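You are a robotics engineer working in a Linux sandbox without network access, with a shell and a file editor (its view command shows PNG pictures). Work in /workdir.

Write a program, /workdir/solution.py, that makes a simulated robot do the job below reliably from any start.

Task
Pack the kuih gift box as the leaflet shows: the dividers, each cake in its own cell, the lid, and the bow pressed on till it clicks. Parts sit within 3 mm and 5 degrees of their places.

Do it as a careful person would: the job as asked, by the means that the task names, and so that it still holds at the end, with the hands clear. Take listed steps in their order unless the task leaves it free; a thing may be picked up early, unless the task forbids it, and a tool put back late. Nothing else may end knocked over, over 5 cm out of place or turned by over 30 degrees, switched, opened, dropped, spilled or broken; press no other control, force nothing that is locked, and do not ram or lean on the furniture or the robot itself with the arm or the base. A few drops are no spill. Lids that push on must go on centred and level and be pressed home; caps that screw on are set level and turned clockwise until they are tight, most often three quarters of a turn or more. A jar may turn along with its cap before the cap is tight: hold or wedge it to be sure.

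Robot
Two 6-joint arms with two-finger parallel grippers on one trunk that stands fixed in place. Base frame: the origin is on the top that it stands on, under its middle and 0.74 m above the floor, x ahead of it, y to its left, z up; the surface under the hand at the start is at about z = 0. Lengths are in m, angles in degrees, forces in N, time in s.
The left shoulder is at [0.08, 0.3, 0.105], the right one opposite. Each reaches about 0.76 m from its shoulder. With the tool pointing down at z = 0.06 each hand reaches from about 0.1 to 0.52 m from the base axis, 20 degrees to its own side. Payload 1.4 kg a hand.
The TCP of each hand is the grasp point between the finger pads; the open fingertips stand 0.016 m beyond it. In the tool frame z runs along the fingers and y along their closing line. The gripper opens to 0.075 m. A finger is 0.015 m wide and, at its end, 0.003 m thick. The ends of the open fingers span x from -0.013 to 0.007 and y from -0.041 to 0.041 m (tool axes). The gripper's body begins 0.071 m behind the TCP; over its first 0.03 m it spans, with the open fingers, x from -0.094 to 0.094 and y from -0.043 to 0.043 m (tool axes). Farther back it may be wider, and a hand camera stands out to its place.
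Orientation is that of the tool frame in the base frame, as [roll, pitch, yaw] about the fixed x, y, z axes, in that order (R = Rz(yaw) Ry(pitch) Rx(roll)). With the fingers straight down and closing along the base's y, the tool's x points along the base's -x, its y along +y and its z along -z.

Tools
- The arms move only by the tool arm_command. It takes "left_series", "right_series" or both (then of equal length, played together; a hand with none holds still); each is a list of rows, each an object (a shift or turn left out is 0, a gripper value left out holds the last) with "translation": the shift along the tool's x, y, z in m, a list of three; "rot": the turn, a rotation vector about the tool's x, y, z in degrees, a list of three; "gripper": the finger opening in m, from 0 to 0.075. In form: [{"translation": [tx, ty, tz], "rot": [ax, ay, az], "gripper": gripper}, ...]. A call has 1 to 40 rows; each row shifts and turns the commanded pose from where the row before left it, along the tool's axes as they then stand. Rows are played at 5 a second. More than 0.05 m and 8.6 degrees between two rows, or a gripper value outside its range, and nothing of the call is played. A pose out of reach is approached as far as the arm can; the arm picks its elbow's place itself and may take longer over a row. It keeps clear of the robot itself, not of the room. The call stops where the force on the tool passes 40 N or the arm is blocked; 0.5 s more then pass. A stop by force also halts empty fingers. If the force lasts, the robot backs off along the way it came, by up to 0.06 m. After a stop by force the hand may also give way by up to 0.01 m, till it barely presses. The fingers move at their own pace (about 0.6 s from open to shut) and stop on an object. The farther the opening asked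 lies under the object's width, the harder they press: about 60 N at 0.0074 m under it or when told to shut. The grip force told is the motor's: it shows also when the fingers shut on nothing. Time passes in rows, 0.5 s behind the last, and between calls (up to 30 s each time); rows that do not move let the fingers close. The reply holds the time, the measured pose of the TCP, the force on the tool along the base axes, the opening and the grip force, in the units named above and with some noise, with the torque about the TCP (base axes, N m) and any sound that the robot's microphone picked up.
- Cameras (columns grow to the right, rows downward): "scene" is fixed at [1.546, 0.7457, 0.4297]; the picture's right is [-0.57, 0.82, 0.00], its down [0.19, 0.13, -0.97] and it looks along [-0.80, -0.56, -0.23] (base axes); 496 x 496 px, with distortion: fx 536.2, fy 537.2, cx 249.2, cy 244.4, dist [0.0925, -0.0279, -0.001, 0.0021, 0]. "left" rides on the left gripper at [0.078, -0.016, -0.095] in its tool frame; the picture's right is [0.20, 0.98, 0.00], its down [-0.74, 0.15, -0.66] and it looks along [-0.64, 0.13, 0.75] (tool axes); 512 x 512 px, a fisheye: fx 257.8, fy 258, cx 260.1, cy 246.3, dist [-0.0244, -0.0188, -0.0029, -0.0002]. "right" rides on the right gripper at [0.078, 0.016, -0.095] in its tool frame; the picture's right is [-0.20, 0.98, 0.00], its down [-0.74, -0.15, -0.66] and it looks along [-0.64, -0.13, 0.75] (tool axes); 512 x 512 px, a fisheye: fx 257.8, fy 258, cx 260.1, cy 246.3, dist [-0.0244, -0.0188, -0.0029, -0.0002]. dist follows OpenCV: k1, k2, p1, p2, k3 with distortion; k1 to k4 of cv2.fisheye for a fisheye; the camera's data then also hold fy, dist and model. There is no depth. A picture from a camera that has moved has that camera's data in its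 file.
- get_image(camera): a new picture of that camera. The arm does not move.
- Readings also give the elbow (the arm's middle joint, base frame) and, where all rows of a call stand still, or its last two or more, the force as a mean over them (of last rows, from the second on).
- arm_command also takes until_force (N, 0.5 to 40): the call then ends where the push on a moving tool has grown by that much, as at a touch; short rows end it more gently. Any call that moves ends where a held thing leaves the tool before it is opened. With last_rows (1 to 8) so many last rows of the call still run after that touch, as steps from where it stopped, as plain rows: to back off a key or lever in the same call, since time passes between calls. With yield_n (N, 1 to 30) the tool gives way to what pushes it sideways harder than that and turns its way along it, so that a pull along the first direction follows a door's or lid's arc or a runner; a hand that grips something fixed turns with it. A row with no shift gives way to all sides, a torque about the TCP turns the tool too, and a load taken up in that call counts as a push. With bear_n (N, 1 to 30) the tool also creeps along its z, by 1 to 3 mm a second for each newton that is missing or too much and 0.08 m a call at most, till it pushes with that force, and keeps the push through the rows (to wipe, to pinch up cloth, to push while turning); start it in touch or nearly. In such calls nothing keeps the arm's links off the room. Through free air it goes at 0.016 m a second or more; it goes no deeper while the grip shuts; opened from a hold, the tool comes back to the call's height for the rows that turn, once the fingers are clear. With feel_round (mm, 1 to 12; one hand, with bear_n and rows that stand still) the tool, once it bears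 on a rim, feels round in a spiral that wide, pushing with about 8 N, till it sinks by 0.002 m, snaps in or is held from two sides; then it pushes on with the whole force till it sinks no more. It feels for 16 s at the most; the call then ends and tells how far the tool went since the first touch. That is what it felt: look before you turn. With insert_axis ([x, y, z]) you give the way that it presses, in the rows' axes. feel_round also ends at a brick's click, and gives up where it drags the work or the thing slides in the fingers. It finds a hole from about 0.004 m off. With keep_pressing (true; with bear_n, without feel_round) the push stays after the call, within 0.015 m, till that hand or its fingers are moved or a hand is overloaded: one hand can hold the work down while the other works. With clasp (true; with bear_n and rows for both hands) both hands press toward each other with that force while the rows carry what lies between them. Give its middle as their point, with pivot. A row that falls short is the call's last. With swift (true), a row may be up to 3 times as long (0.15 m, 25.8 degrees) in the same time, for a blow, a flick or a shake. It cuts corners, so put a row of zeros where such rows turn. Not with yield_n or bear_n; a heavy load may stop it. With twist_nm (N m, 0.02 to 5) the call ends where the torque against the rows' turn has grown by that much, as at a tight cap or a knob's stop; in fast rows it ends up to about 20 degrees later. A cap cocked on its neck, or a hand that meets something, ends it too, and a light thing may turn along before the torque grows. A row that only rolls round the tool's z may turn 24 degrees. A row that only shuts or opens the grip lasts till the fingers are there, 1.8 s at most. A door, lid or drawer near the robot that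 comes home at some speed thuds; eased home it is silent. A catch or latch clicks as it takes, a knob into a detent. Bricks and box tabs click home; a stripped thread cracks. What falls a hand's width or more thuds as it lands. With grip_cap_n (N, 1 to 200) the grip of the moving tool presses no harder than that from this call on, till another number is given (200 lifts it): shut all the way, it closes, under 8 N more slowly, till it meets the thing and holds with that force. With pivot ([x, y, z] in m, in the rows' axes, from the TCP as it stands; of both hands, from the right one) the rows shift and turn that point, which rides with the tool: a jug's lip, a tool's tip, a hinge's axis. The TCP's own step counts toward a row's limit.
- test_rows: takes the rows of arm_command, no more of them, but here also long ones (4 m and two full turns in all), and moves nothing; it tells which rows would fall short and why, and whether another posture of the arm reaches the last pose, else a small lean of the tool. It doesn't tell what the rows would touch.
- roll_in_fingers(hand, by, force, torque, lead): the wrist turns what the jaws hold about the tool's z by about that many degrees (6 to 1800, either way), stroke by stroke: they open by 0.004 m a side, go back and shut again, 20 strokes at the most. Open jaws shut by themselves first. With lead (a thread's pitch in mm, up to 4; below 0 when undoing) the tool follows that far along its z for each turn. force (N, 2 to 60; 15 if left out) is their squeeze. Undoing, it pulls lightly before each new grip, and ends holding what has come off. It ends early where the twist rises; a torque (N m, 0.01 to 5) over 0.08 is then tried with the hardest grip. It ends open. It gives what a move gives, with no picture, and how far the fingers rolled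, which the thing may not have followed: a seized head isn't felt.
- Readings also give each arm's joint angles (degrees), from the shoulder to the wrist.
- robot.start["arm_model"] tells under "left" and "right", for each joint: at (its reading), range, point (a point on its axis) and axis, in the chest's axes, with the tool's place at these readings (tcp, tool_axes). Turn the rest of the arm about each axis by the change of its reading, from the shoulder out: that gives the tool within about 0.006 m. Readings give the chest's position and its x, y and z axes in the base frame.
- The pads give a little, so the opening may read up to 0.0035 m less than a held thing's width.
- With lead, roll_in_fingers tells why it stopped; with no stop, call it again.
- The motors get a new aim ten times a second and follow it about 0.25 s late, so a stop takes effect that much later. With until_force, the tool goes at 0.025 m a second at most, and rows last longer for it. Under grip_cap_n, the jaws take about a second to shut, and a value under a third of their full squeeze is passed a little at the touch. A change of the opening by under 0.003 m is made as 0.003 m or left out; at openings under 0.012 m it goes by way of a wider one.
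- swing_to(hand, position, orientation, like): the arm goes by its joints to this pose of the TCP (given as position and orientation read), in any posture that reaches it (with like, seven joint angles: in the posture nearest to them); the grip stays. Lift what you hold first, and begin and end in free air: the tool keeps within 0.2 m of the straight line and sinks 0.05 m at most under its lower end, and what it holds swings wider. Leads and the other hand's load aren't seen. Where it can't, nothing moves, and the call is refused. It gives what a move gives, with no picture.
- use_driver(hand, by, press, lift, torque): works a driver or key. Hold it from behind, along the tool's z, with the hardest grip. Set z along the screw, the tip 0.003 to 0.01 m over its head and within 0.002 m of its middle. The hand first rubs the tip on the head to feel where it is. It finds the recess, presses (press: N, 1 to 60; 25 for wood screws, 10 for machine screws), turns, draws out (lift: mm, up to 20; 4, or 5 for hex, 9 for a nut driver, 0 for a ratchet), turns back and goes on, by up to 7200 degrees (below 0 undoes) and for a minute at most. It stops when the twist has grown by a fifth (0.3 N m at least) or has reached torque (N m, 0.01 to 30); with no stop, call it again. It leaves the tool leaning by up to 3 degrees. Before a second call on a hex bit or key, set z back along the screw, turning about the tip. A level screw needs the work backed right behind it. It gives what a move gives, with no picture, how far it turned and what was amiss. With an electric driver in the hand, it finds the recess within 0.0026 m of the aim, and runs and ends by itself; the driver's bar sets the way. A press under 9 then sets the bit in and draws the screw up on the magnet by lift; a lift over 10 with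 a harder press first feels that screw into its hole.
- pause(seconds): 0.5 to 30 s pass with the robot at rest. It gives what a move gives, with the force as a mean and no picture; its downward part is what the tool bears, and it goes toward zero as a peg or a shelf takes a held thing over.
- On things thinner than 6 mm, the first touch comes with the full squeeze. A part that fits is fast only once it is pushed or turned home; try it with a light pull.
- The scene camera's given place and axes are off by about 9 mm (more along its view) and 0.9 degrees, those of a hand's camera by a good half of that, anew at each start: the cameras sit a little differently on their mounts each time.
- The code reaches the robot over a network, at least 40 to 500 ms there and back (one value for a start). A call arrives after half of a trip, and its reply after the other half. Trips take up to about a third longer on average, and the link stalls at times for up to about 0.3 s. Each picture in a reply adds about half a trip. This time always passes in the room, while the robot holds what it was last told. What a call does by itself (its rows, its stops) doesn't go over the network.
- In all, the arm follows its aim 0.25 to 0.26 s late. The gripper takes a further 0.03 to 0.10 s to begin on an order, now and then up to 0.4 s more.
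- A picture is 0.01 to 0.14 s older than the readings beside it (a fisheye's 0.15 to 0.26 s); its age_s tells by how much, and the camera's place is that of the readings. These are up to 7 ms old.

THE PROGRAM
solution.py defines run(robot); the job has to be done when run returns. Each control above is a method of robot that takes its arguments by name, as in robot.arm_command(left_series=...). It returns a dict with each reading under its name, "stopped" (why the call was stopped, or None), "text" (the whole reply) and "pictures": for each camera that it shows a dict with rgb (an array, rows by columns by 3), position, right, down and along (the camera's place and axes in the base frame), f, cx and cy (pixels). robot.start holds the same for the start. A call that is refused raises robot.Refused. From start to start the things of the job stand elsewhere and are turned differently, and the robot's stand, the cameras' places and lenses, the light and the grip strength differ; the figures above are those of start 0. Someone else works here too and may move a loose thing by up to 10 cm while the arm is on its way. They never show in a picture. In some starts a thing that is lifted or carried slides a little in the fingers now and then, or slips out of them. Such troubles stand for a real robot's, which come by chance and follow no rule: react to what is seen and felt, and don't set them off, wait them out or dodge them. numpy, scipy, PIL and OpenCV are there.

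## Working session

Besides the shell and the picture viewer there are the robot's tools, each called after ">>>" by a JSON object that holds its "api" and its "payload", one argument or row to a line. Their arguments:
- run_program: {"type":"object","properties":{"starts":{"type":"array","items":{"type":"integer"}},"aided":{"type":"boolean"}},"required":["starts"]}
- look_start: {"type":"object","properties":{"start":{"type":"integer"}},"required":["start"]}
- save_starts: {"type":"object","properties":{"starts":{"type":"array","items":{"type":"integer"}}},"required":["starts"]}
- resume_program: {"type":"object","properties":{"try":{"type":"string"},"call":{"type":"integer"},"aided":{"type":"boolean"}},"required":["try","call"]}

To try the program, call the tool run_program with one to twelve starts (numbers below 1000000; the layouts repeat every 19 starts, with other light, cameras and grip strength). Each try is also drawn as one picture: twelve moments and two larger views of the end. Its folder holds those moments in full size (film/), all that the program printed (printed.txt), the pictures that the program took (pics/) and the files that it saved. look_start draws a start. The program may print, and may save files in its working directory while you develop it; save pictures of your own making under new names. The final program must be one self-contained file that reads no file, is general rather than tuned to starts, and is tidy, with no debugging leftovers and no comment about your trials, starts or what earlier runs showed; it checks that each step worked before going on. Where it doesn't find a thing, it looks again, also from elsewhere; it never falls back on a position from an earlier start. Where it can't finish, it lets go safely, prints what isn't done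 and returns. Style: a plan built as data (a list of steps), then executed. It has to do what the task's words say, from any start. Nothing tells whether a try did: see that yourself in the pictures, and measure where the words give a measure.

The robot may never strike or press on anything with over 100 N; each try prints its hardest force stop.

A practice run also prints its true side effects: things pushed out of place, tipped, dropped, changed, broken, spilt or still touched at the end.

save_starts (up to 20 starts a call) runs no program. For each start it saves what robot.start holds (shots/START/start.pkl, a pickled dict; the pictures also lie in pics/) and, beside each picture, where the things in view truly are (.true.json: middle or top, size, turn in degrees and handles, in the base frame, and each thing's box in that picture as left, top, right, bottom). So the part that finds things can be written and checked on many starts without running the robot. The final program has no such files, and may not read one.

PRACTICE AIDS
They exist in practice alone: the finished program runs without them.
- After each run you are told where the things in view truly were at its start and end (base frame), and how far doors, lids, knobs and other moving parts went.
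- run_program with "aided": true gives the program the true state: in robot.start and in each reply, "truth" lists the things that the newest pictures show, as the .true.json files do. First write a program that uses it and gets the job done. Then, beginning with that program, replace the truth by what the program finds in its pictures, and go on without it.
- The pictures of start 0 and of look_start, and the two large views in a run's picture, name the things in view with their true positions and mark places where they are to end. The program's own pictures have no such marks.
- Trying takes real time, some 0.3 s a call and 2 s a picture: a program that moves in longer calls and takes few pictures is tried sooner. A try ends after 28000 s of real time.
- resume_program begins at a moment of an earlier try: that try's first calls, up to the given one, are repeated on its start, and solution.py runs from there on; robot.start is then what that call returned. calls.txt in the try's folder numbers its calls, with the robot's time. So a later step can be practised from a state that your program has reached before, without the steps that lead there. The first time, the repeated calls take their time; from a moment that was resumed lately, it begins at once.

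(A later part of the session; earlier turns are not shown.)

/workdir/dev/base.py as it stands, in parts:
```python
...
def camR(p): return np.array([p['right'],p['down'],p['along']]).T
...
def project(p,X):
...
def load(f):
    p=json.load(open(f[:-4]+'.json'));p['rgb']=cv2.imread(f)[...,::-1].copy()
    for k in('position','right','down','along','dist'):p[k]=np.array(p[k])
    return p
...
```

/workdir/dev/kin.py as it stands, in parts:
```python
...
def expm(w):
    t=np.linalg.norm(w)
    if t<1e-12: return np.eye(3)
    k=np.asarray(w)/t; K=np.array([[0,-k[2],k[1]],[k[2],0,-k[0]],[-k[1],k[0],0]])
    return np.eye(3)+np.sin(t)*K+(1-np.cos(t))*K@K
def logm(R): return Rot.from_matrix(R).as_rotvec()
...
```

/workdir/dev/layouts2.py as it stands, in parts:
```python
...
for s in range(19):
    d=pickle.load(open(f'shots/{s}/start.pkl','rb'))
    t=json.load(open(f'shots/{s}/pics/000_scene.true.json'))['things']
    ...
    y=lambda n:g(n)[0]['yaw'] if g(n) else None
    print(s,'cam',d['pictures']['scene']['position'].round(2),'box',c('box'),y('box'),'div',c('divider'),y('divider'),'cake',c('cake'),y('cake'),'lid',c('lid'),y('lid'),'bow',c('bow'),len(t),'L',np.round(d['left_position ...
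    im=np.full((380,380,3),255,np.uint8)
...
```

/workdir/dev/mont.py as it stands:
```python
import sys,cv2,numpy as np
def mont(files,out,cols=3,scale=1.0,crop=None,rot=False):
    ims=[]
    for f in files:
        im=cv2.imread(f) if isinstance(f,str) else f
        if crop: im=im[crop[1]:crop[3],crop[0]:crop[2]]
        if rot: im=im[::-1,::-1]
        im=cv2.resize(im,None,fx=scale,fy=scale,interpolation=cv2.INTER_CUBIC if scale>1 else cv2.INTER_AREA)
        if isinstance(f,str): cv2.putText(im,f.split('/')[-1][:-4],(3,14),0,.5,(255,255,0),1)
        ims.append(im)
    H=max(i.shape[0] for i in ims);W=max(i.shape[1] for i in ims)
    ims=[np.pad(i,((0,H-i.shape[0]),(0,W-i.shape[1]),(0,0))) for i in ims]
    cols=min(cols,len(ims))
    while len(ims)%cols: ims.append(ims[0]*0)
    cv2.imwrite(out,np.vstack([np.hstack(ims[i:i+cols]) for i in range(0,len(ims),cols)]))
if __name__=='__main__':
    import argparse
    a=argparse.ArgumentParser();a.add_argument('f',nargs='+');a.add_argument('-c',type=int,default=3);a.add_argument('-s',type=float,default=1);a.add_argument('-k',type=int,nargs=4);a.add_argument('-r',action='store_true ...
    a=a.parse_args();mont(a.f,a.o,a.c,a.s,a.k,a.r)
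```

>>> {"api": "run_program", "payload": {
  "starts": [0,8,14],
  "aided": true
}}

```text
start 0: the program ran to its end; ended at 212 s after 200 calls; force stops 0; side effects: none; picture: runs/007_start0/film.png
truly, at the start (base frame, m): gift box middle [0.498, -0.01, 0.019], turned 57.0 degrees; yellow divider middle [0.761, 0.117, 0.017], turned 171.0 degrees; yellow divider middle [0.756, 0.085, 0.017], turned 171.0 degrees; white divider middle [0.751, 0.054, 0.017], turned 171.0 degrees; white divider middle [0.747, 0.022, 0.017], turned 171.0 degrees; yellow tapioca cake middle [0.202, 0.043, 0.018], turned 179.0 degrees; pink layer cake middle [0.263, 0.113, 0.018], turned -174.0 degrees; blue rice cake middle [0.136, 0.038, 0.018], turned -178.0 degrees; green rice cake middle [0.268, 0.048, 0.018], turned -171.0 degrees; red bean cake middle [0.131, 0.104, 0.017], turned -175.0 degrees; green rice cake middle [0.272, -0.018, 0.018], turned -179.0 degrees; blue rice cake middle [0.141, -0.028, 0.018], turned -172.0 degrees; pink layer cake middle [0.197, 0.109, 0.018], turned -176.0 degrees; yellow tapioca cake middle [0.207, -0.023, 0.018], turned -180.0 degrees; clear lid middle [0.78, -0.131, 0.016], turned -177.0 degrees; ribbon bow middle [0.137, -0.168, 0.018], turned -165.0 degrees
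truly, at the end (base frame, m): gift box middle [0.498, -0.01, 0.019], turned 57.0 degrees; yellow divider middle [0.761, 0.117, 0.017], turned 171.0 degrees; yellow divider middle [0.756, 0.085, 0.017], turned 171.0 degrees; white divider middle [0.751, 0.054, 0.017], turned 171.0 degrees; white divider middle [0.747, 0.022, 0.017], turned 171.0 degrees; yellow tapioca cake middle [0.202, 0.043, 0.018], turned 179.0 degrees; pink layer cake middle [0.263, 0.113, 0.018], turned -174.0 degrees; blue rice cake middle [0.136, 0.038, 0.018], turned -178.0 degrees; green rice cake middle [0.268, 0.048, 0.018], turned -171.0 degrees; red bean cake middle [0.131, 0.104, 0.017], turned -175.0 degrees; green rice cake middle [0.272, -0.018, 0.018], turned -179.0 degrees; blue rice cake middle [0.141, -0.028, 0.018], turned -172.0 degrees; pink layer cake middle [0.197, 0.109, 0.018], turned -176.0 degrees; yellow tapioca cake middle [0.207, -0.023, 0.018], turned -180.0 degrees; clear lid middle [0.78, -0.131, 0.016], turned -177.0 degrees; ribbon bow middle [0.137, -0.168, 0.018], turned -165.0 degrees

start 8: the program ran to its end; ended at 155 s after 122 calls; force stops 0; side effects: none; picture: runs/007_start8/film.png
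truly, at the start (base frame, m): gift box middle [0.319, 0.327, 0.019], turned -128.0 degrees; yellow divider middle [0.487, 0.551, 0.017], turned -147.0 degrees; yellow divider middle [0.504, 0.525, 0.017], turned -147.0 degrees; white divider middle [0.522, 0.498, 0.017], turned -147.0 degrees; white divider middle [0.539, 0.471, 0.017], turned -147.0 degrees; yellow tapioca cake middle [0.238, 0.041, 0.018], turned -146.0 degrees; pink layer cake middle [0.249, 0.134, 0.018], turned -139.0 degrees; blue rice cake middle [0.187, 0.0, 0.018], turned -143.0 degrees; green rice cake middle [0.29, 0.083, 0.018], turned -136.0 degrees; red bean cake middle [0.146, 0.052, 0.017], turned -140.0 degrees; green rice cake middle [0.331, 0.031, 0.018], turned -144.0 degrees; blue rice cake middle [0.228, -0.051, 0.018], turned -137.0 degrees; pink layer cake middle [0.197, 0.093, 0.018], turned -141.0 degrees; yellow tapioca cake middle [0.28, -0.01, 0.018], turned -145.0 degrees; clear lid middle [0.577, 0.257, 0.016], turned -51.0 degrees; ribbon bow middle [0.404, 0.173, 0.018], turned -172.0 degrees
truly, at the end (base frame, m): gift box middle [0.319, 0.327, 0.019], turned -128.0 degrees; yellow divider middle [0.487, 0.551, 0.017], turned -147.0 degrees; yellow divider middle [0.504, 0.525, 0.017], turned -147.0 degrees; white divider middle [0.522, 0.498, 0.017], turned -147.0 degrees; white divider middle [0.539, 0.471, 0.017], turned -147.0 degrees; yellow tapioca cake middle [0.238, 0.041, 0.018], turned -146.0 degrees; pink layer cake middle [0.249, 0.134, 0.018], turned -139.0 degrees; blue rice cake middle [0.187, 0.0, 0.018], turned -143.0 degrees; green rice cake middle [0.29, 0.083, 0.018], turned -136.0 degrees; red bean cake middle [0.146, 0.052, 0.017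], turned -140.0 degrees; green rice cake middle [0.331, 0.031, 0.018], turned -144.0 degrees; blue rice cake middle [0.228, -0.051, 0.018], turned -137.0 degrees; pink layer cake middle [0.197, 0.093, 0.018], turned -141.0 degrees; yellow tapioca cake middle [0.28, -0.01, 0.018], turned -145.0 degrees; clear lid middle [0.577, 0.257, 0.016], turned -51.0 degrees; ribbon bow middle [0.404, 0.173, 0.018], turned -172.0 degrees

start 14: the program ran to its end; ended at 208 s after 200 calls; force stops 0; side effects: none; picture: runs/007_start14/film.png
truly, at the start (base frame, m): gift box middle [0.477, 0.005, 0.019], turned -86.0 degrees; yellow divider middle [0.68, 0.188, 0.017], turned -170.0 degrees; yellow divider middle [0.685, 0.156, 0.017], turned -170.0 degrees; white divider middle [0.691, 0.125, 0.017], turned -170.0 degrees; white divider middle [0.696, 0.093, 0.017], turned -170.0 degrees; yellow tapioca cake middle [0.227, -0.036, 0.018], turned 170.0 degrees; pink layer cake middle [0.298, 0.024, 0.018], turned 177.0 degrees; blue rice cake middle [0.161, -0.03, 0.018], turned 173.0 degrees; green rice cake middle [0.292, -0.042, 0.018], turned 180.0 degrees; red bean cake middle [0.167, 0.036, 0.017], turned 176.0 degrees; green rice cake middle [0.287, -0.108, 0.018], turned 172.0 degrees; blue rice cake middle [0.155, -0.096, 0.018], turned 179.0 degrees; pink layer cake middle [0.233, 0.03, 0.018], turned 175.0 degrees; yellow tapioca cake middle [0.221, -0.102, 0.018], turned 171.0 degrees; clear lid middle [0.803, -0.099, 0.016], turned -169.0 degrees; ribbon bow middle [0.376, -0.211, 0.018], turned 115.0 degrees
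truly, at the end (base frame, m): gift box middle [0.508, -0.028, 0.019], turned -63.0 degrees; yellow divider middle [0.68, 0.188, 0.017], turned -170.0 degrees; yellow divider middle [0.685, 0.156, 0.017], turned -170.0 degrees; white divider middle [0.691, 0.125, 0.017], turned -170.0 degrees; white divider middle [0.696, 0.093, 0.017], turned -170.0 degrees; yellow tapioca cake middle [0.227, -0.036, 0.018], turned 170.0 degrees; pink layer cake middle [0.298, 0.024, 0.018], turned 177.0 degrees; blue rice cake middle [0.161, -0.03, 0.018], turned 173.0 degrees; green rice cake middle [0.292, -0.042, 0.018], turned 180.0 degrees; red bean cake middle [0.167, 0.036, 0.017], turned 176.0 degrees; green rice cake middle [0.287, -0.108, 0.018], turned 172.0 degrees; blue rice cake middle [0.155, -0.096, 0.018], turned 179.0 degrees; pink layer cake middle [0.233, 0.03, 0.018], turned 175.0 degrees; yellow tapioca cake middle [0.221, -0.102, 0.018], turned 171.0 degrees; clear lid middle [0.803, -0.099, 0.016], turned -169.0 degrees; ribbon bow middle [0.376, -0.211, 0.018], turned 115.0 degrees
```

```bash
cd /workdir; ls runs
```

```text
002_start1
003_start0
004_start0
005_start0
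006_start0
007_start0
007_start14
007_start8
```

```bash
cd /workdir; python3 - <<'E'
import sys; sys.path.insert(0,'/workdir/dev')
from base import *
from mont import mont
L=pickle.load(open('runs/007_start0/log.pkl','rb'))
g=lambda p:(255*(p['rgb'][...,::-1]/255.)**.6).astype(np.uint8)
o=[g(x['pic']) for x in L if x['tag']=='other']
f=[g(x['pic']) for x in L if x['tag']=='finger']
mont(o+[f[2],f[4]],'dev/v.png',3,1.2)
E
```

```text
(no output)
```

View /workdir/dev/v.png

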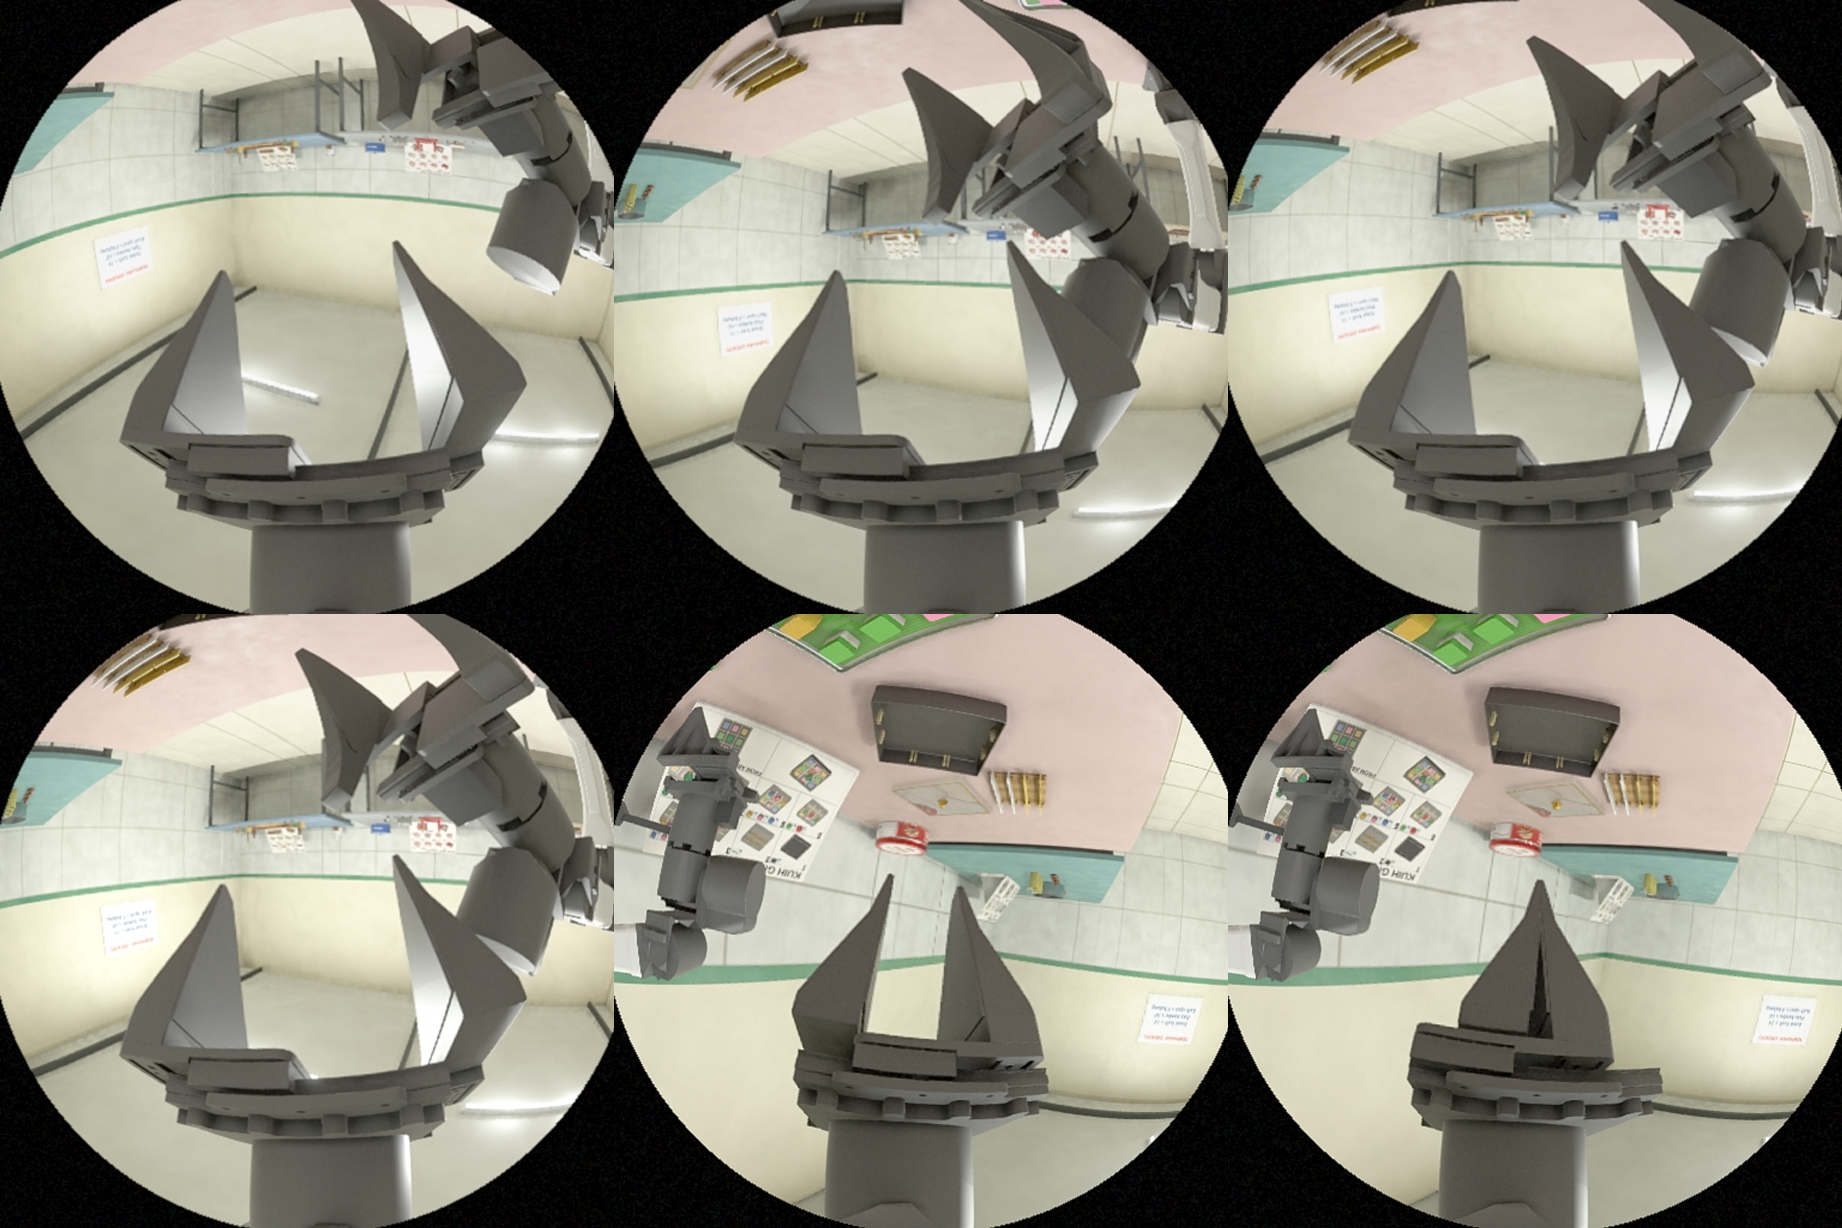

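```bash
cd /workdir; cat > dev/fing1.py <<'E'
import sys; sys.path.insert(0,'/workdir/dev')
from base import *
from mont import mont
from scipy.ndimage import map_coordinates
np.set_printoptions(precision=1,suppress=True,linewidth=200)
out=[]
for run,h in(('007_start0','left'),('007_start14','right')):
    L=[x for x in pickle.load(open(f'runs/{run}/log.pkl','rb')) if x['tag']=='finger' and x['hand']==h]
    x=L[0];p=x['pic'];c=x['R'].T@(p['position']-x['p']);Rc=x['R'].T@camR(p);print(h,c*1000,Rc.round(4).tolist(),[y['w'] for y in L])
    phi=np.radians(np.arange(25,95,.2));psi=np.radians(np.arange(-50,50,.2))
    D=np.stack([-np.sin(phi)[:,None]*np.cos(psi),np.ones_like(phi)[:,None]*np.sin(psi),np.cos(phi)[:,None]*np.cos(psi)],-1)
    pp=dict(p,position=c,right=Rc[:,0],down=Rc[:,1],along=Rc[:,2]);m=project(pp,c+D).astype(np.float32)
    E=[]
    for y in L:
        im=cv2.remap(y['pic']['rgb'][...,::-1].copy(),m[...,0],m[...,1],cv2.INTER_CUBIC);E.append(im)
    out+=[(255*(e/255.)**.6).astype(np.uint8) for e in (E[0],E[1],E[3])]
mont(out,'dev/v.png',3,1.2)
E
python3 dev/fing1.py
```

```text
left [ 77.1 -16.8 -94.6] [[0.2035, -0.7378, -0.6435], [0.9791, 0.1537, 0.1334], [0.0004, -0.6572, 0.7538]] [0.0749, 0.0499, 0.0301, 0.015, 0.0]
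right [ 78.   16.5 -95.7] [[-0.2024, -0.738, -0.6438], [0.9793, -0.1535, -0.132], [-0.0014, -0.6571, 0.7539]] [0.0751, 0.0499, 0.0299, 0.0151, 0.0]
```

View /workdir/dev/v.png

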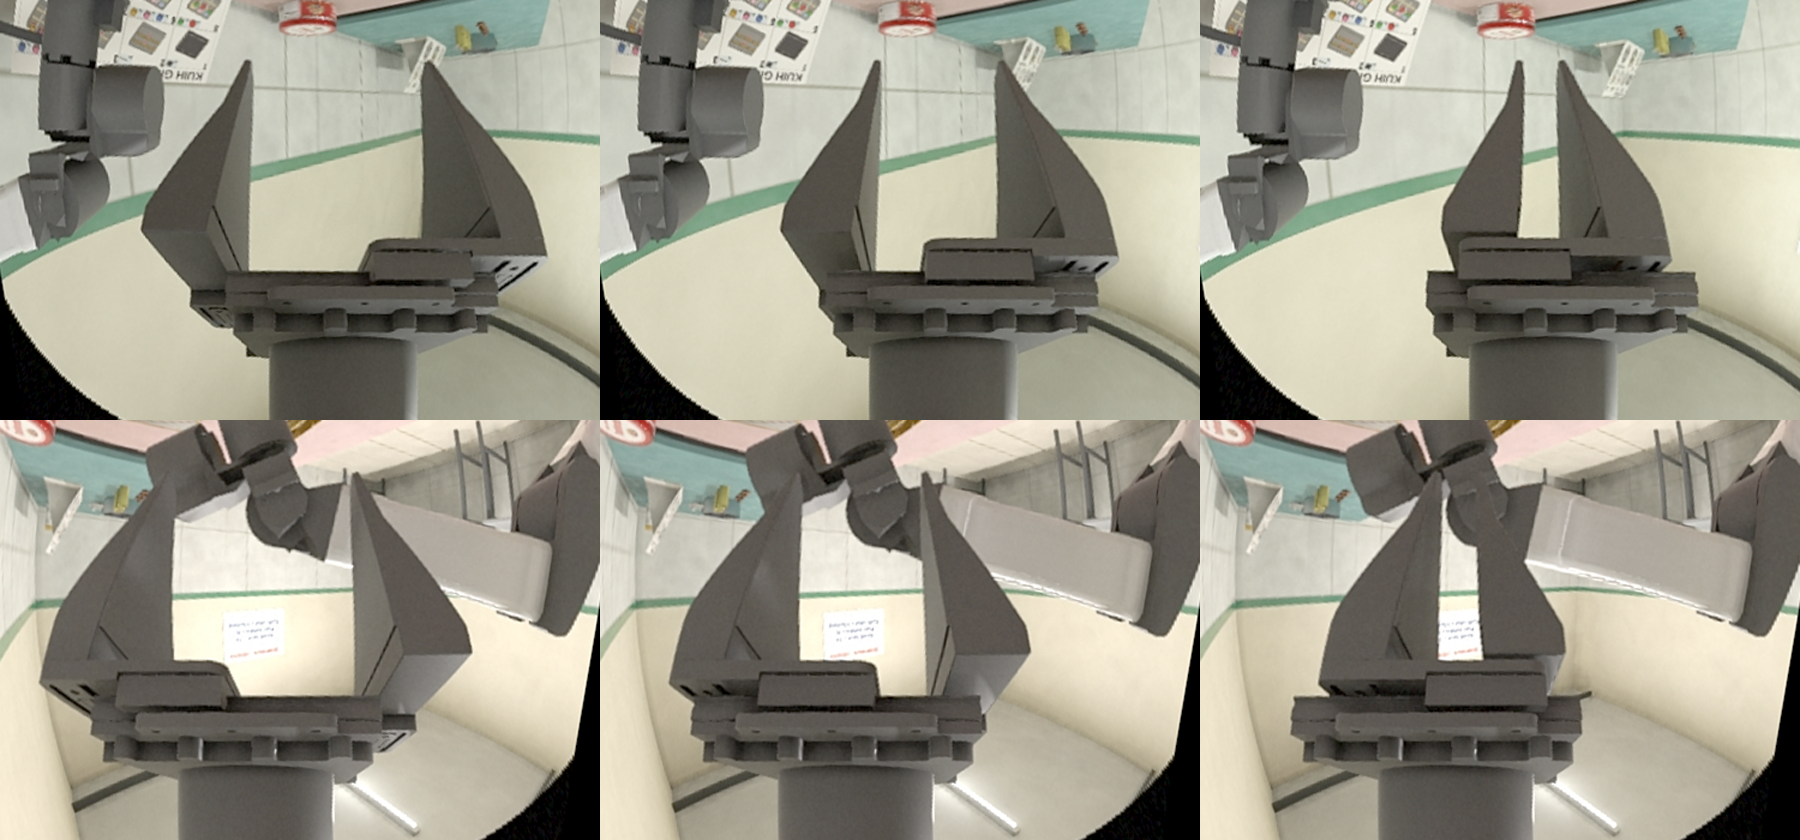

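```bash
cd /workdir; cat > dev/fing2.py <<'E'
import sys; sys.path.insert(0,'/workdir/dev')
from base import *
np.set_printoptions(precision=1,suppress=True,linewidth=200)
for run,h in(('007_start0','left'),('007_start8','left')):
    L=[x for x in pickle.load(open(f'runs/{run}/log.pkl','rb')) if x['tag']=='finger' and x['hand']==h]
    x=L[0];p=x['pic'];c=np.array([.078,-.016,-.095]);Rc=x['R'].T@camR(p)
    phi=np.radians(np.arange(25,95,.1));psi=np.radians(np.arange(-50,50,.05))
    D=np.stack([-np.sin(phi)[:,None]*np.cos(psi),np.ones_like(phi)[:,None]*np.sin(psi),np.cos(phi)[:,None]*np.cos(psi)],-1)
    pp=dict(p,position=c,right=Rc[:,0],down=Rc[:,1],along=Rc[:,2]);m=project(pp,c+D).astype(np.float32)
    E=[cv2.remap(y['pic']['rgb'].astype(np.float32).mean(2),m[...,0],m[...,1],cv2.INTER_CUBIC) for y in L]
    W=np.array([y['w'] for y in L])
    tips=[]
    for e in E[:4]:
        n,lab,st,_=cv2.connectedComponentsWithStats((e[:300]<95).astype(np.uint8))
        ids=[i for i in range(1,n) if st[i,1]+st[i,3]==300 and st[i,4]>5000 and 300<st[i,0]<1700][:2]
        tips.append([np.degrees(phi[st[i,1]]) for i in ids])
    print(run,tips)
    for r in list(range(104,150,8))+list(range(150,400,25)):
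        o=[]
        for e in E[:4]:
            d=(e[r]<95).astype(int);d[:330]=0;d[-100:]=0;a=np.nonzero(np.diff(d)>0)[0];b=np.nonzero(np.diff(d)<0)[0]
            seg=sorted([(y-x,x,y) for x,y in zip(a,b)])[-2:];seg=sorted(seg,key=lambda s:s[1])
            if len(seg)<2:break
            o.append(np.tan(psi[[seg[0][1],seg[0][2],seg[1][1],seg[1][2]]]))
        if len(o)<4:continue
        o=np.array(o);s=''
        for j,sg,use in((0,-1,4),(1,-1,2),(2,1,4),(3,1,4)):
            k,b=np.polyfit(sg*W[:use]/2,o[:use,j],1);rho=1/k;t=b*rho+c[1]
            s+=str(np.array([c[0]-rho*np.sin(phi[r]),t,c[2]+rho*np.cos(phi[r])])*1000).ljust(24)
        print('%.1f'%np.degrees(phi[r]),s)
E
python3 dev/fing2.py
```

```text
007_start0 [[np.float64(34.90000000000014)], [np.float64(31.700000000000095), np.float64(35.00000000000014)], [np.float64(32.2000000000001), np.float64(34.90000000000014)], [np.float64(35.00000000000014), np.float64(35.00000000000014)]]
35.4 [ 176.4   -2.7 -233.5]  [  97.9   11.  -123. ]  [-9.9  1.4 28.7]        [-4.6  4.5 21.3]        
36.2 [ 47.2 -20.2 -52.9]     [ 447.4  298.6 -599.7]  [-126.1   40.6  183.9]  [-87.7  40.3 131.4]     
37.0 [-2.7e+17 -3.0e+17  3.6e+17][ 2497.3  1756.9 -3305.5][-10.4   0.8  22.3]     [-3.8  4.9 13.6]        
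37.8 [-2.7e+17 -3.0e+17  3.5e+17][ 6.6e+17  4.6e+17 -8.5e+17][-13.5   0.9  22.9]     [-4.2  5.7 10.9]        
38.6 [-2.8e+17 -3.0e+17  3.5e+17][ 3861.2  2595.5 -4834.2][-16.2   1.3  23. ]     [-3.4  5.7  6.9]        
39.4 [-2.8e+17 -3.0e+17  3.5e+17][ 2648.8  1728.2 -3224.7][-17.3   1.1  21. ]     [-3.7  6.4  4.5]        
40.0 [-2.9e+17 -3.0e+17  3.4e+17][ 2683.3  1725.2 -3199.9][-19.3   1.4  21. ]     [-3.7  6.8  2.4]        
42.5 [-3.0e+17 -3.0e+17  3.3e+17][ 8298.9  5136.6 -9066.5][-23.3   1.3  15.6]     [-3.3  8.3 -6.3]        
45.0 [-3.2e+17 -3.0e+17  3.2e+17][ 4362.7  2599.8 -4379.7][-27.5   1.3  10.5]     [ -3.4  11.6 -13.6]     
47.5 [  9.8 -35.8 -32.5]     [ 4522.1  2629.9 -4167.3][-113.2   45.    80.2]  [ -8.5  65.7 -15.7]     
50.0 [ -2.8 -15.8 -27.2]     [-33.8   0.   -1.1]     [-34.5   0.9  -0.6]     [ -4.3  17.7 -25.9]     
52.5 [ -3.4 -18.4 -32.5]     [-36.6   0.1  -7. ]     [-40.2   1.9  -4.3]     [ -3.5  19.5 -32.5]     
55.0 [ -4.  -21.3 -37.6]     [-53.8  -1.7  -2.7]     [-44.7   2.   -9.1]     [ -3.9  22.  -37.7]     
57.5 [ 10.8 -20.1 -52.2]     [-50.3  -1.4 -13.3]     [-50.2   2.7 -13.3]     [ -4.1  23.9 -42.7]     
60.0 [ -2.3 -24.1 -48.7]     [-55.1  -1.8 -18.1]     [-57.3   3.6 -16.9]     [ -4.9  24.8 -47.1]     
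62.5 [ -3.6 -24.5 -52.5]     [-58.3  -2.1 -24. ]     [-61.9   3.8 -22.2]     [ -4.9  24.8 -51.8]     
007_start8 [[np.float64(35.200000000000145)], [np.float64(25.0)], [np.float64(25.0)], [np.float64(25.0)]]
35.4 [ 6705.3 -2969.5 -9420.5][-1683.6  1296.7  2383.8][-35207.6  31570.7  49556.7][-476.1  622.4  684.7]  
36.2 [-315.5  124.5  442.6]  [  98.3    9.3 -122.7]  [  823.2  -475.9 -1113.2][-11633.3   8146.   15906.5]
37.0 [ 333.2  -50.6 -433.7]  [  98.8    9.3 -122.6]  [-37.7  26.4  58.5]     [-35.1  39.2  55.1]     
37.8 [-0.   3.6  5.6]        [-6.1  7.8 13.4]        [-6.9  8.1 14.5]        [ 0.6 12.6  4.7]        
38.6 [-0.1  3.1  2.9]        [-7.6  7.8 12.2]        [-9.1  8.1 14.1]        [ 0.2 13.2  2.5]        
39.4 [ 0.3  2.6 -0.4]        [-7.5  7.9  9. ]        [-10.8   7.8  13.1]     [ 0.6 13.4 -0.8]        
40.0 [ 0.5  2.3 -2.7]        [-12.    7.8  12.2]     [-13.5   8.6  14. ]     [ 1.  13.7 -3.2]        
42.5 [-0.1  1.1 -9.8]        [-15.6   7.7   7.2]     [-16.6   8.1   8.3]     [  0.6  15.3 -10.5]     
45.0 [  0.2  -0.8 -17.2]     [-19.    7.7   2. ]     [-21.2   8.4   4.2]     [  0.8  17.3 -17.8]     
47.5 [  0.2  -3.4 -23.8]     [-27.2   7.4   1.4]     [-25.8   8.6   0.1]     [  0.2  20.4 -23.7]     
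50.0 [ -0.1  -5.9 -29.4]     [-29.2   7.3  -5.1]     [-156.8   52.6  102. ]  [-162.7  176.6  107. ]  
52.5 [  0.   -8.1 -35.2]     [-30.8   7.2 -11.5]     [ 159.7  -87.1 -157.7]  [ 312.8 -262.9 -275.2]  
55.0 [-39.1 -23.5 -13. ]     [11759.3  -938.2 -8274.3][-37.3   9.2 -14.3]     [  0.4  27.1 -40.7]     
57.5 [-4351.1 -1885.4  2726.6][-42.3   6.5 -18.4]     [-42.9  10.  -18. ]     [  0.1  29.5 -45.3]     
60.0 [-3954.3 -2726.5  2233.1][ 137.9   28.8 -129.6]  [-46.2   9.9 -23.3]     [ -0.7  31.9 -49.5]     
62.5 [  0.2 -15.9 -54.5]     [-48.5   6.3 -29.2]     [-51.8  10.6 -27.4]     [ -1.4  33.1 -53.7]     
```

```bash
cd /workdir; cat > dev/vis.py <<'E'
import numpy as np, cv2
from scipy.spatial import ConvexHull
from scipy.spatial.transform import Rotation as Rot
from kin import expm,logm,rpy

def frame(p=(0,0,0),R=None):
    T=np.eye(4);T[:3,3]=p
    if R is not None:T[:3,:3]=R
    return T
def inv(T): return frame(-T[:3,:3].T@T[:3,3],T[:3,:3].T)
def apply(T,X): return np.asarray(X)@T[:3,:3].T+T[:3,3]
def twist(x): return frame(x[:3],expm(x[3:6]))
def untwist(T): return np.r_[T[:3,3],logm(T[:3,:3])]
def flat(x,y,yaw,z=0): return frame((x,y,z),expm((0,0,yaw)))

COLOUR=dict(table=(185,150,140),box=(40,38,34),rib=(150,130,75),yellow=(190,145,35),white=(200,200,185),wood=(120,80,35),hand=(55,52,50),far=(185,180,165))
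class Solid:
    def __init__(s,V,stuff,traced=True):
        V=np.array(V,float);h=ConvexHull(V);s.V=V[h.vertices];s.stuff=stuff;s.mid=s.V.mean(0);s.traced=traced
        eq=h.equations;s.planes=np.unique(eq.round(7)+0.,axis=0);E=[]
        for i,tri in enumerate(h.simplices):
            for k,j in enumerate(h.neighbors[i]):
                if j>i and eq[i,:3]@eq[j,:3]<.9999:
                    a,b=np.delete(tri,k);E.append([V[a],V[b],eq[i,:3],eq[j,:3]])
        s.edges=np.array(E)
    def hit(s,o,D):
        den=D@s.planes[:,:3].T;num=-(s.planes[:,:3]@o+s.planes[:,3])
        t=num/np.where(np.abs(den)<1e-12,1e-12,den)
        near=np.where(den<0,t,0).max(1);far=np.where(den>=0,t,np.inf).min(1)
        return np.where((near<far)&(near>0),near,np.inf)
def block(lo,hi,stuff,traced=True):
    return Solid([(x,y,z) for x in(lo[0],hi[0]) for y in(lo[1],hi[1]) for z in(lo[2],hi[2])],stuff,traced)
def turned(s,T): return Solid(apply(T,s.V),s.stuff,s.traced)

class View:
    def __init__(s,pic):
        s.rgb=pic['rgb'];s.img=pic['rgb'].astype(np.float32);s.f=np.array([pic['f'],pic['fy']]);s.c=np.array([pic['cx'],pic['cy']]);s.k=np.array(pic['dist'])
        s.told=frame(pic['position'],Rot.from_matrix(np.array([pic['right'],pic['down'],pic['along']]).T).as_matrix())
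        yy,xx=np.mgrid[:s.rgb.shape[0],:s.rgb.shape[1]]
        s.clear=(np.hypot(xx-s.c[0],yy-s.c[1])<262).astype(np.uint8)
    def bend(s,t): return 1+s.k[0]*t**2+s.k[1]*t**4+s.k[2]*t**6+s.k[3]*t**8
    def project(s,X):
        r=np.hypot(X[...,0],X[...,1]);t=np.arctan2(r,X[...,2])
        return X[...,:2]*(t*s.bend(np.minimum(t,1.3))/np.maximum(r,1e-12))[...,None]*s.f+s.c
    def rays(s,uv):
        x=(uv-s.c)/s.f;rd=np.maximum(np.linalg.norm(x,axis=-1),1e-9);t=rd
        for _ in range(8):t=rd/s.bend(np.minimum(t,1.3))
        return np.concatenate([x*(np.sin(t)/rd)[...,None],np.cos(t)[...,None]],-1)
    def at(s,img,uv,how=cv2.INTER_LINEAR):
        uv=uv.astype(np.float32);m=uv.reshape(len(uv),-1,2)
        return cv2.remap(img,m[...,0],m[...,1],how).reshape(uv.shape[:-1]+img.shape[2:])
    def sees(s,uv): return s.at(s.clear,uv,cv2.INTER_NEAREST)>0
    def cover(s,T,solids,margin=3):
        for so in solids:
            t=np.linspace(0,1,6)[:,None,None];P=(so.edges[:,0]*(1-t)+so.edges[:,1]*t).reshape(-1,3)
            hull=cv2.convexHull(np.round(s.project(apply(T,P))).astype(np.int32))
            cv2.fillConvexPoly(s.clear,hull,0);cv2.polylines(s.clear,[hull],True,0,2*margin)

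def outline(view,T,solids,others=(),gap=3.,behind='table'):
    """visible silhouette samples of solids (camera<-object T); others = [(T, solids)]"""
    eye=inv(T)[:3,3];P=[];U=[];M=[];S=[];I=[]
    for i,so in enumerate(solids):
        if not so.traced:continue
        e=so.edges;side=np.einsum('nkj,nj->nk',e[:,2:],eye-e[:,0])
        for a,b,_,_ in e[side[:,0]*side[:,1]<0]:
            uv=view.project(apply(T,[a,(a+b)/2,b]));n=min(int(np.linalg.norm(np.diff(uv,axis=0),axis=1).sum()/gap+.3),120)
            for t in (np.arange(n)+1)/(n+1):P.append(a+(b-a)*t);U.append((b-a)/np.linalg.norm(b-a));M.append(so.mid);S.append(so.stuff);I.append(i)
    if not P:return None
    P,U,M,S,I=map(np.array,(P,U,M,S,I))
    out=np.cross(U,P-eye);out/=np.linalg.norm(out,axis=1)[:,None];out*=np.sign(((P-M)*out).sum(1))[:,None]
    dist=np.linalg.norm(P-eye,axis=1);C=apply(T,P+out*dist[:,None]*1.5/view.f[0]);C0=apply(T,P)
    ok=view.sees(view.project(C0));back=np.full(len(P),behind,object);depth=np.full(len(P),np.inf)
    for To,group in [(T,solids)]+list(others):
        Ti=inv(To);o=Ti[:3,3];D=C@Ti[:3,:3].T;D0=C0@Ti[:3,:3].T
        for so in group:
            ok&=so.hit(o,D0)>1-.0008/dist
            t=so.hit(o,D);back[t<depth]=so.stuff;depth=np.minimum(depth,t)
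    ok&=(back!=S)&(depth>1-.004/dist)
    if not ok.any():return None
    step=np.array([np.subtract(COLOUR[a],COLOUR[b]) for a,b in zip(S[ok],back[ok])],float);step/=np.linalg.norm(step,axis=1)[:,None]
    return dict(P=P[ok],U=U[ok],out=out[ok],step=step,solid=I[ok],stuff=S[ok],back=back[ok])

def seek(view,T,o,reach):
    uv=view.project(apply(T,o['P']));t=view.project(apply(T,o['P']+o['U']*1e-4))-uv;t/=np.linalg.norm(t,axis=1)[:,None]+1e-12
    n=t[:,::-1]*[1,-1];n*=np.sign(((view.project(apply(T,o['P']+o['out']*1e-4))-uv)*n).sum(1))[:,None]
    s=np.arange(-reach-2,reach+2.01,.5);line=uv[:,None]+s[:,None]*n[:,None]
    prof=sum(view.at(view.img,line+k*t[:,None]) for k in(-1,0,1))/3
    prof=np.einsum('nsc,nc->ns',prof,o['step'])
    g=prof[:,:-4]+prof[:,1:-3]-prof[:,3:-1]-prof[:,4:];g=g/2;s=s[2:-2]
    vis=view.sees(line);g=np.where(vis[:,:-4]&vis[:,4:],g,0)
    peak=np.zeros_like(g);peak[:,1:-1]=np.where((g[:,1:-1]>=g[:,:-2])&(g[:,1:-1]>g[:,2:])&(g[:,:-2]!=0)&(g[:,2:]!=0),g[:,1:-1],0)
    k=np.clip((np.clip(peak,0,80)*np.exp(-.5*(s/reach/.7)**2)).argmax(1),1,len(s)-2);i=np.arange(len(k))
    a,b,c=g[i,k-1],g[i,k],g[i,k+1];d=s[k]+.5*np.clip((a-c)/np.minimum(2*(a-2*b+c),-1e-6),-.5,.5)
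    return uv+d[:,None]*n,n,np.clip((peak[i,k]-4)/16,0,1)

def fit(terms,sigma,reaches=(12,8,5,3,2,2),x=None):
    """terms: [(view, place(x)->T, trace(T)->outline)]; sigma: prior"""
    sigma=np.array(sigma,float);x=np.zeros(len(sigma)) if x is None else x.copy()
    for reach in reaches:
        found=[]
        for view,place,trace in terms:
            o=trace(place(x))
            if o is not None:found.append((view,place,o)+seek(view,place(x),o,reach))
        if not found:return None
        res=lambda x:np.concatenate([((v.project(apply(pl(x),o['P']))-uv)*n).sum(1) for v,pl,o,uv,n,w in found])
        w0=np.concatenate([f[-1] for f in found]);scale=max(reach/5,.4)
        r=res(x);J=np.array([(res(x+e*1e-6)-r)/1e-6 for e in np.eye(len(x))]).T;dx=0*x
        for it in range(8):
            w=w0/(1+((r+J@dx)/(scale*max(1,4-it)))**2)**2/(6*scale)**2
            H=J.T@(J*w[:,None]);dx=-np.linalg.solve(H+np.diag(sigma**-2),J.T@(w*r)+x/sigma**2)
        x=x+dx;r=r+J@dx
    good=(np.abs(r)<1)&(w0>0)
    return dict(x=x,H=H,r=r,w=w0,good=good,share=good.mean(),n=len(r),rms=np.sqrt(np.mean(r[good]**2)) if good.any() else 9,found=found)

def draw(f,k=0,scale=2,gamma=.7):
    v,pl,o,uv,n,w=f['found'][k];im=cv2.resize((255*(v.rgb[...,::-1]/255.)**gamma).astype(np.uint8),None,fx=scale,fy=scale,interpolation=cv2.INTER_CUBIC)
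    m=v.project(apply(pl(f['x']),o['P']));r=((m-uv)*n).sum(1)
    for p,rr,ww in zip(m,r,w):
        cv2.circle(im,tuple(int(a) for a in np.round(((p+.5)*scale-.5)*16)),16,(0,255,0) if abs(rr)<1 and ww>0 else (0,0,255),-1,cv2.LINE_AA,4)
    return im
E
cat > dev/fing3.py <<'E'
import sys,pickle; sys.path.insert(0,'/workdir/dev')
from vis import *
from mont import mont
from scipy.optimize import least_squares
np.set_printoptions(precision=1,suppress=True,linewidth=200)
def nominal(h):
    s=1 if h=='left' else -1
    R=Rot.from_matrix([[s*.2030,-.7380,-.6433],[.9792,s*.1533,s*.1331],[0,-.6570,.7542]]).as_matrix()
    return frame((.078,-s*.016,-.095),R)
# stations: z, x back, t inner, t outer ; front x
M=np.array([[16,-4,0,2.5],[10,-12,0,4.2],[2,-21,.3,5.3],[-7,-30,.6,7],[-14,-37,1.2,10],[-26,-49,2,16],[-38,-60,2.5,21],[-47,-66,2.5,23.5]])*1e-3;XF=-.001
def edges(M,XF,w):
    P=[];U=[];O=[];ID=[]
    for s in(1,-1):
        for e,pts,o in((0,np.c_[XF+0*M[:,0],s*(w/2+M[:,3]),M[:,0]],s),(1,np.c_[M[:,1],s*(w/2+M[:,2]),M[:,0]][:6],-s)):
            for a,b in zip(pts,pts[1:]):
                for t in(.1,.3,.5,.7,.9):P.append(a+(b-a)*t);U.append((b-a)/np.linalg.norm(b-a));O.append((0,o,0));ID.append((s,e))
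        for t in(.3,.5,.7):P.append((XF,s*(w/2+M[0,3]*t),M[0,0]));U.append((0,1,0));O.append((0,0,1));ID.append((s,2))
    return np.array(P),np.array(U,float),np.array(O,float),np.array(ID)
def tracer(w,M,XF):
    def tr(T):
        P,U,O,ID=edges(M,XF,w);eye=inv(T)[:3,3]
        ok=(ID[:,1]!=1)|(ID[:,0]*eye[1]<w/2-.002)&(w>.04)
        ok&=(ID[:,1]!=0)|(ID[:,0]*eye[1]<w/2+.002)|(P[:,2]<-.01)
        return dict(P=P[ok],U=U[ok],out=O[ok],step=np.full((ok.sum(),3),-.577),idx=np.nonzero(ok)[0],w=w)
    return tr
sets=[]
for run in('007_start0','007_start8','007_start14'):
    L=pickle.load(open(f'runs/{run}/log.pkl','rb'))
    for h in('left','right'):
        v=[(View(x['pic']),x['w']) for x in L if x['tag']=='finger' and x['hand']==h]+[(View(x['pic']),x['w']) for x in L if x['tag']=='box' and x['hand']==h][:3]
        if v:sets.append((h,v))
for s in range(19):
    d=pickle.load(open(f'shots/{s}/start.pkl','rb'))
    for h in('left','right'):sets.append((h,[(View(d['pictures'][h]),d[h+'_width'])]))
X=[None]*len(sets)
for it in range(4):
    F=[]
    for i,(h,vs) in enumerate(sets):
        pl=lambda x,h=h:inv(frame(x[:3])@nominal(h)@frame(R=expm(x[3:])))
        f=fit([(v,pl,tracer(w,M,XF)) for v,w in vs],[.004]*3+[.006]*3,(25,18,12,8,5,3,2,2) if it==0 else (4,3,2),X[i]);F.append(f);X[i]=f['x']
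    use=[i for i,f in enumerate(F) if f['share']>.5]
    def unpack(z):
        m=M.copy();m[0,0]+=0;m[:6,1]+=z[:6];m[1:6,2]+=z[6:11];m[:,3]+=z[11:19];return m
    def res(z):
        m=unpack(z);R=[z[:19]*50]
        for k,i in enumerate(use):
            x=X[i]+z[19+6*k:25+6*k];R.append(x/([.004]*3+[.006]*3))
            for v,pl,o,uv,n,w in F[i]['found']:
                R.append(((v.project(apply(pl(x),E[o['w']][o['idx']]))-uv)*n).sum(1)*np.sqrt(w))
        return np.concatenate(R)
    from scipy.sparse import lil_matrix
    def res2(z):
        global E
        m=unpack(z);E={w:edges(m,XF,w)[0] for h,vs in sets for v,w in vs};return res(z)
    z=np.zeros(19+6*len(use));sp=lil_matrix((len(res2(z)),len(z)));sp[:,:19]=1;r=19
    for k,i in enumerate(use):
        n=6+F[i]['n'];sp[r:r+n,19+6*k:25+6*k]=1;r+=n
    z=least_squares(res2,z,jac_sparsity=sp,loss='cauchy',f_scale=.5,x_scale=1e-3,max_nfev=15).x;M=unpack(z)
    for k,i in enumerate(use):X[i]=X[i]+z[19+6*k:25+6*k]
    A=np.array([X[i] for i in use]);print(it,len(use),np.mean([F[i]['share'] for i in use]),np.mean([F[i]['rms'] for i in use]),'mean',A.mean(0)*1e3,'sd',A.std(0)*1e3)
print(M*1e3)
for i in range(5):print(X[i]*1e3,F[i]['share'],F[i]['rms'])
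mont([draw(F[0],0)[380:800,150:900],draw(F[0],4)[380:800,150:900],draw(F[2],2)[380:800,150:900],draw(F[1],0)[380:800,150:900]],'dev/v.png',2)
E
time python3 dev/fing3.py
```

```text
0 20 0.599364266724504 0.49828810875810714 mean [-2.4 -0.5 -1.8 -0.9 -0.1  0. ] sd [2.9 3.6 2.2 0.8 1.2 0.7]
1 24 0.7761570311686391 0.36298415035576514 mean [-2.9 -0.1 -2.  -1.2  0.  -0. ] sd [2.7 3.5 2.4 0.8 1.  1.4]
2 25 0.7853826627557942 0.349237466213266 mean [-3.1  0.1 -2.  -1.1  0.  -0.1] sd [2.6 3.5 2.4 0.9 1.  1.5]
3 25 0.7999931507541866 0.3474915951341375 mean [-3.3  0.1 -2.  -1.1  0.  -0.2] sd [2.6 3.5 2.5 0.9 0.9 1.5]
[[ 16.   -3.8   0.    3. ]
 [ 10.  -13.   -0.5   4.2]
 [  2.  -22.1  -0.    5.7]
 [ -7.  -30.8   0.6   7.2]
 [-14.  -37.5   1.1   9.1]
 [-26.  -49.    2.   14.3]
 [-38.  -60.    2.5  19.3]
 [-47.  -66.    2.5  23.1]]
[ 3.9 -0.9 -7.9  0.   0.4 -0.2] 0.8859223300970874 0.3518665455680228
[-7.   2.2 -0.5 -3.5 -0.4 -5.8] 0.8413878562577447 0.33876965793779495
[-0.3 -8.   0.9 -0.3 -1.7  3.1] 0.7199488491048593 0.4127676021723178
[-2.4  4.7 -3.  -2.1  1.2 -2.3] 0.816747572815534 0.3386456458866597
[-2.4  0.9 -4.3 -0.3  0.7  0.4] 0.6723300970873787 0.3286291599417263
real	1m51.149s
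user	1m47.435s
sys	0m1.134s
```

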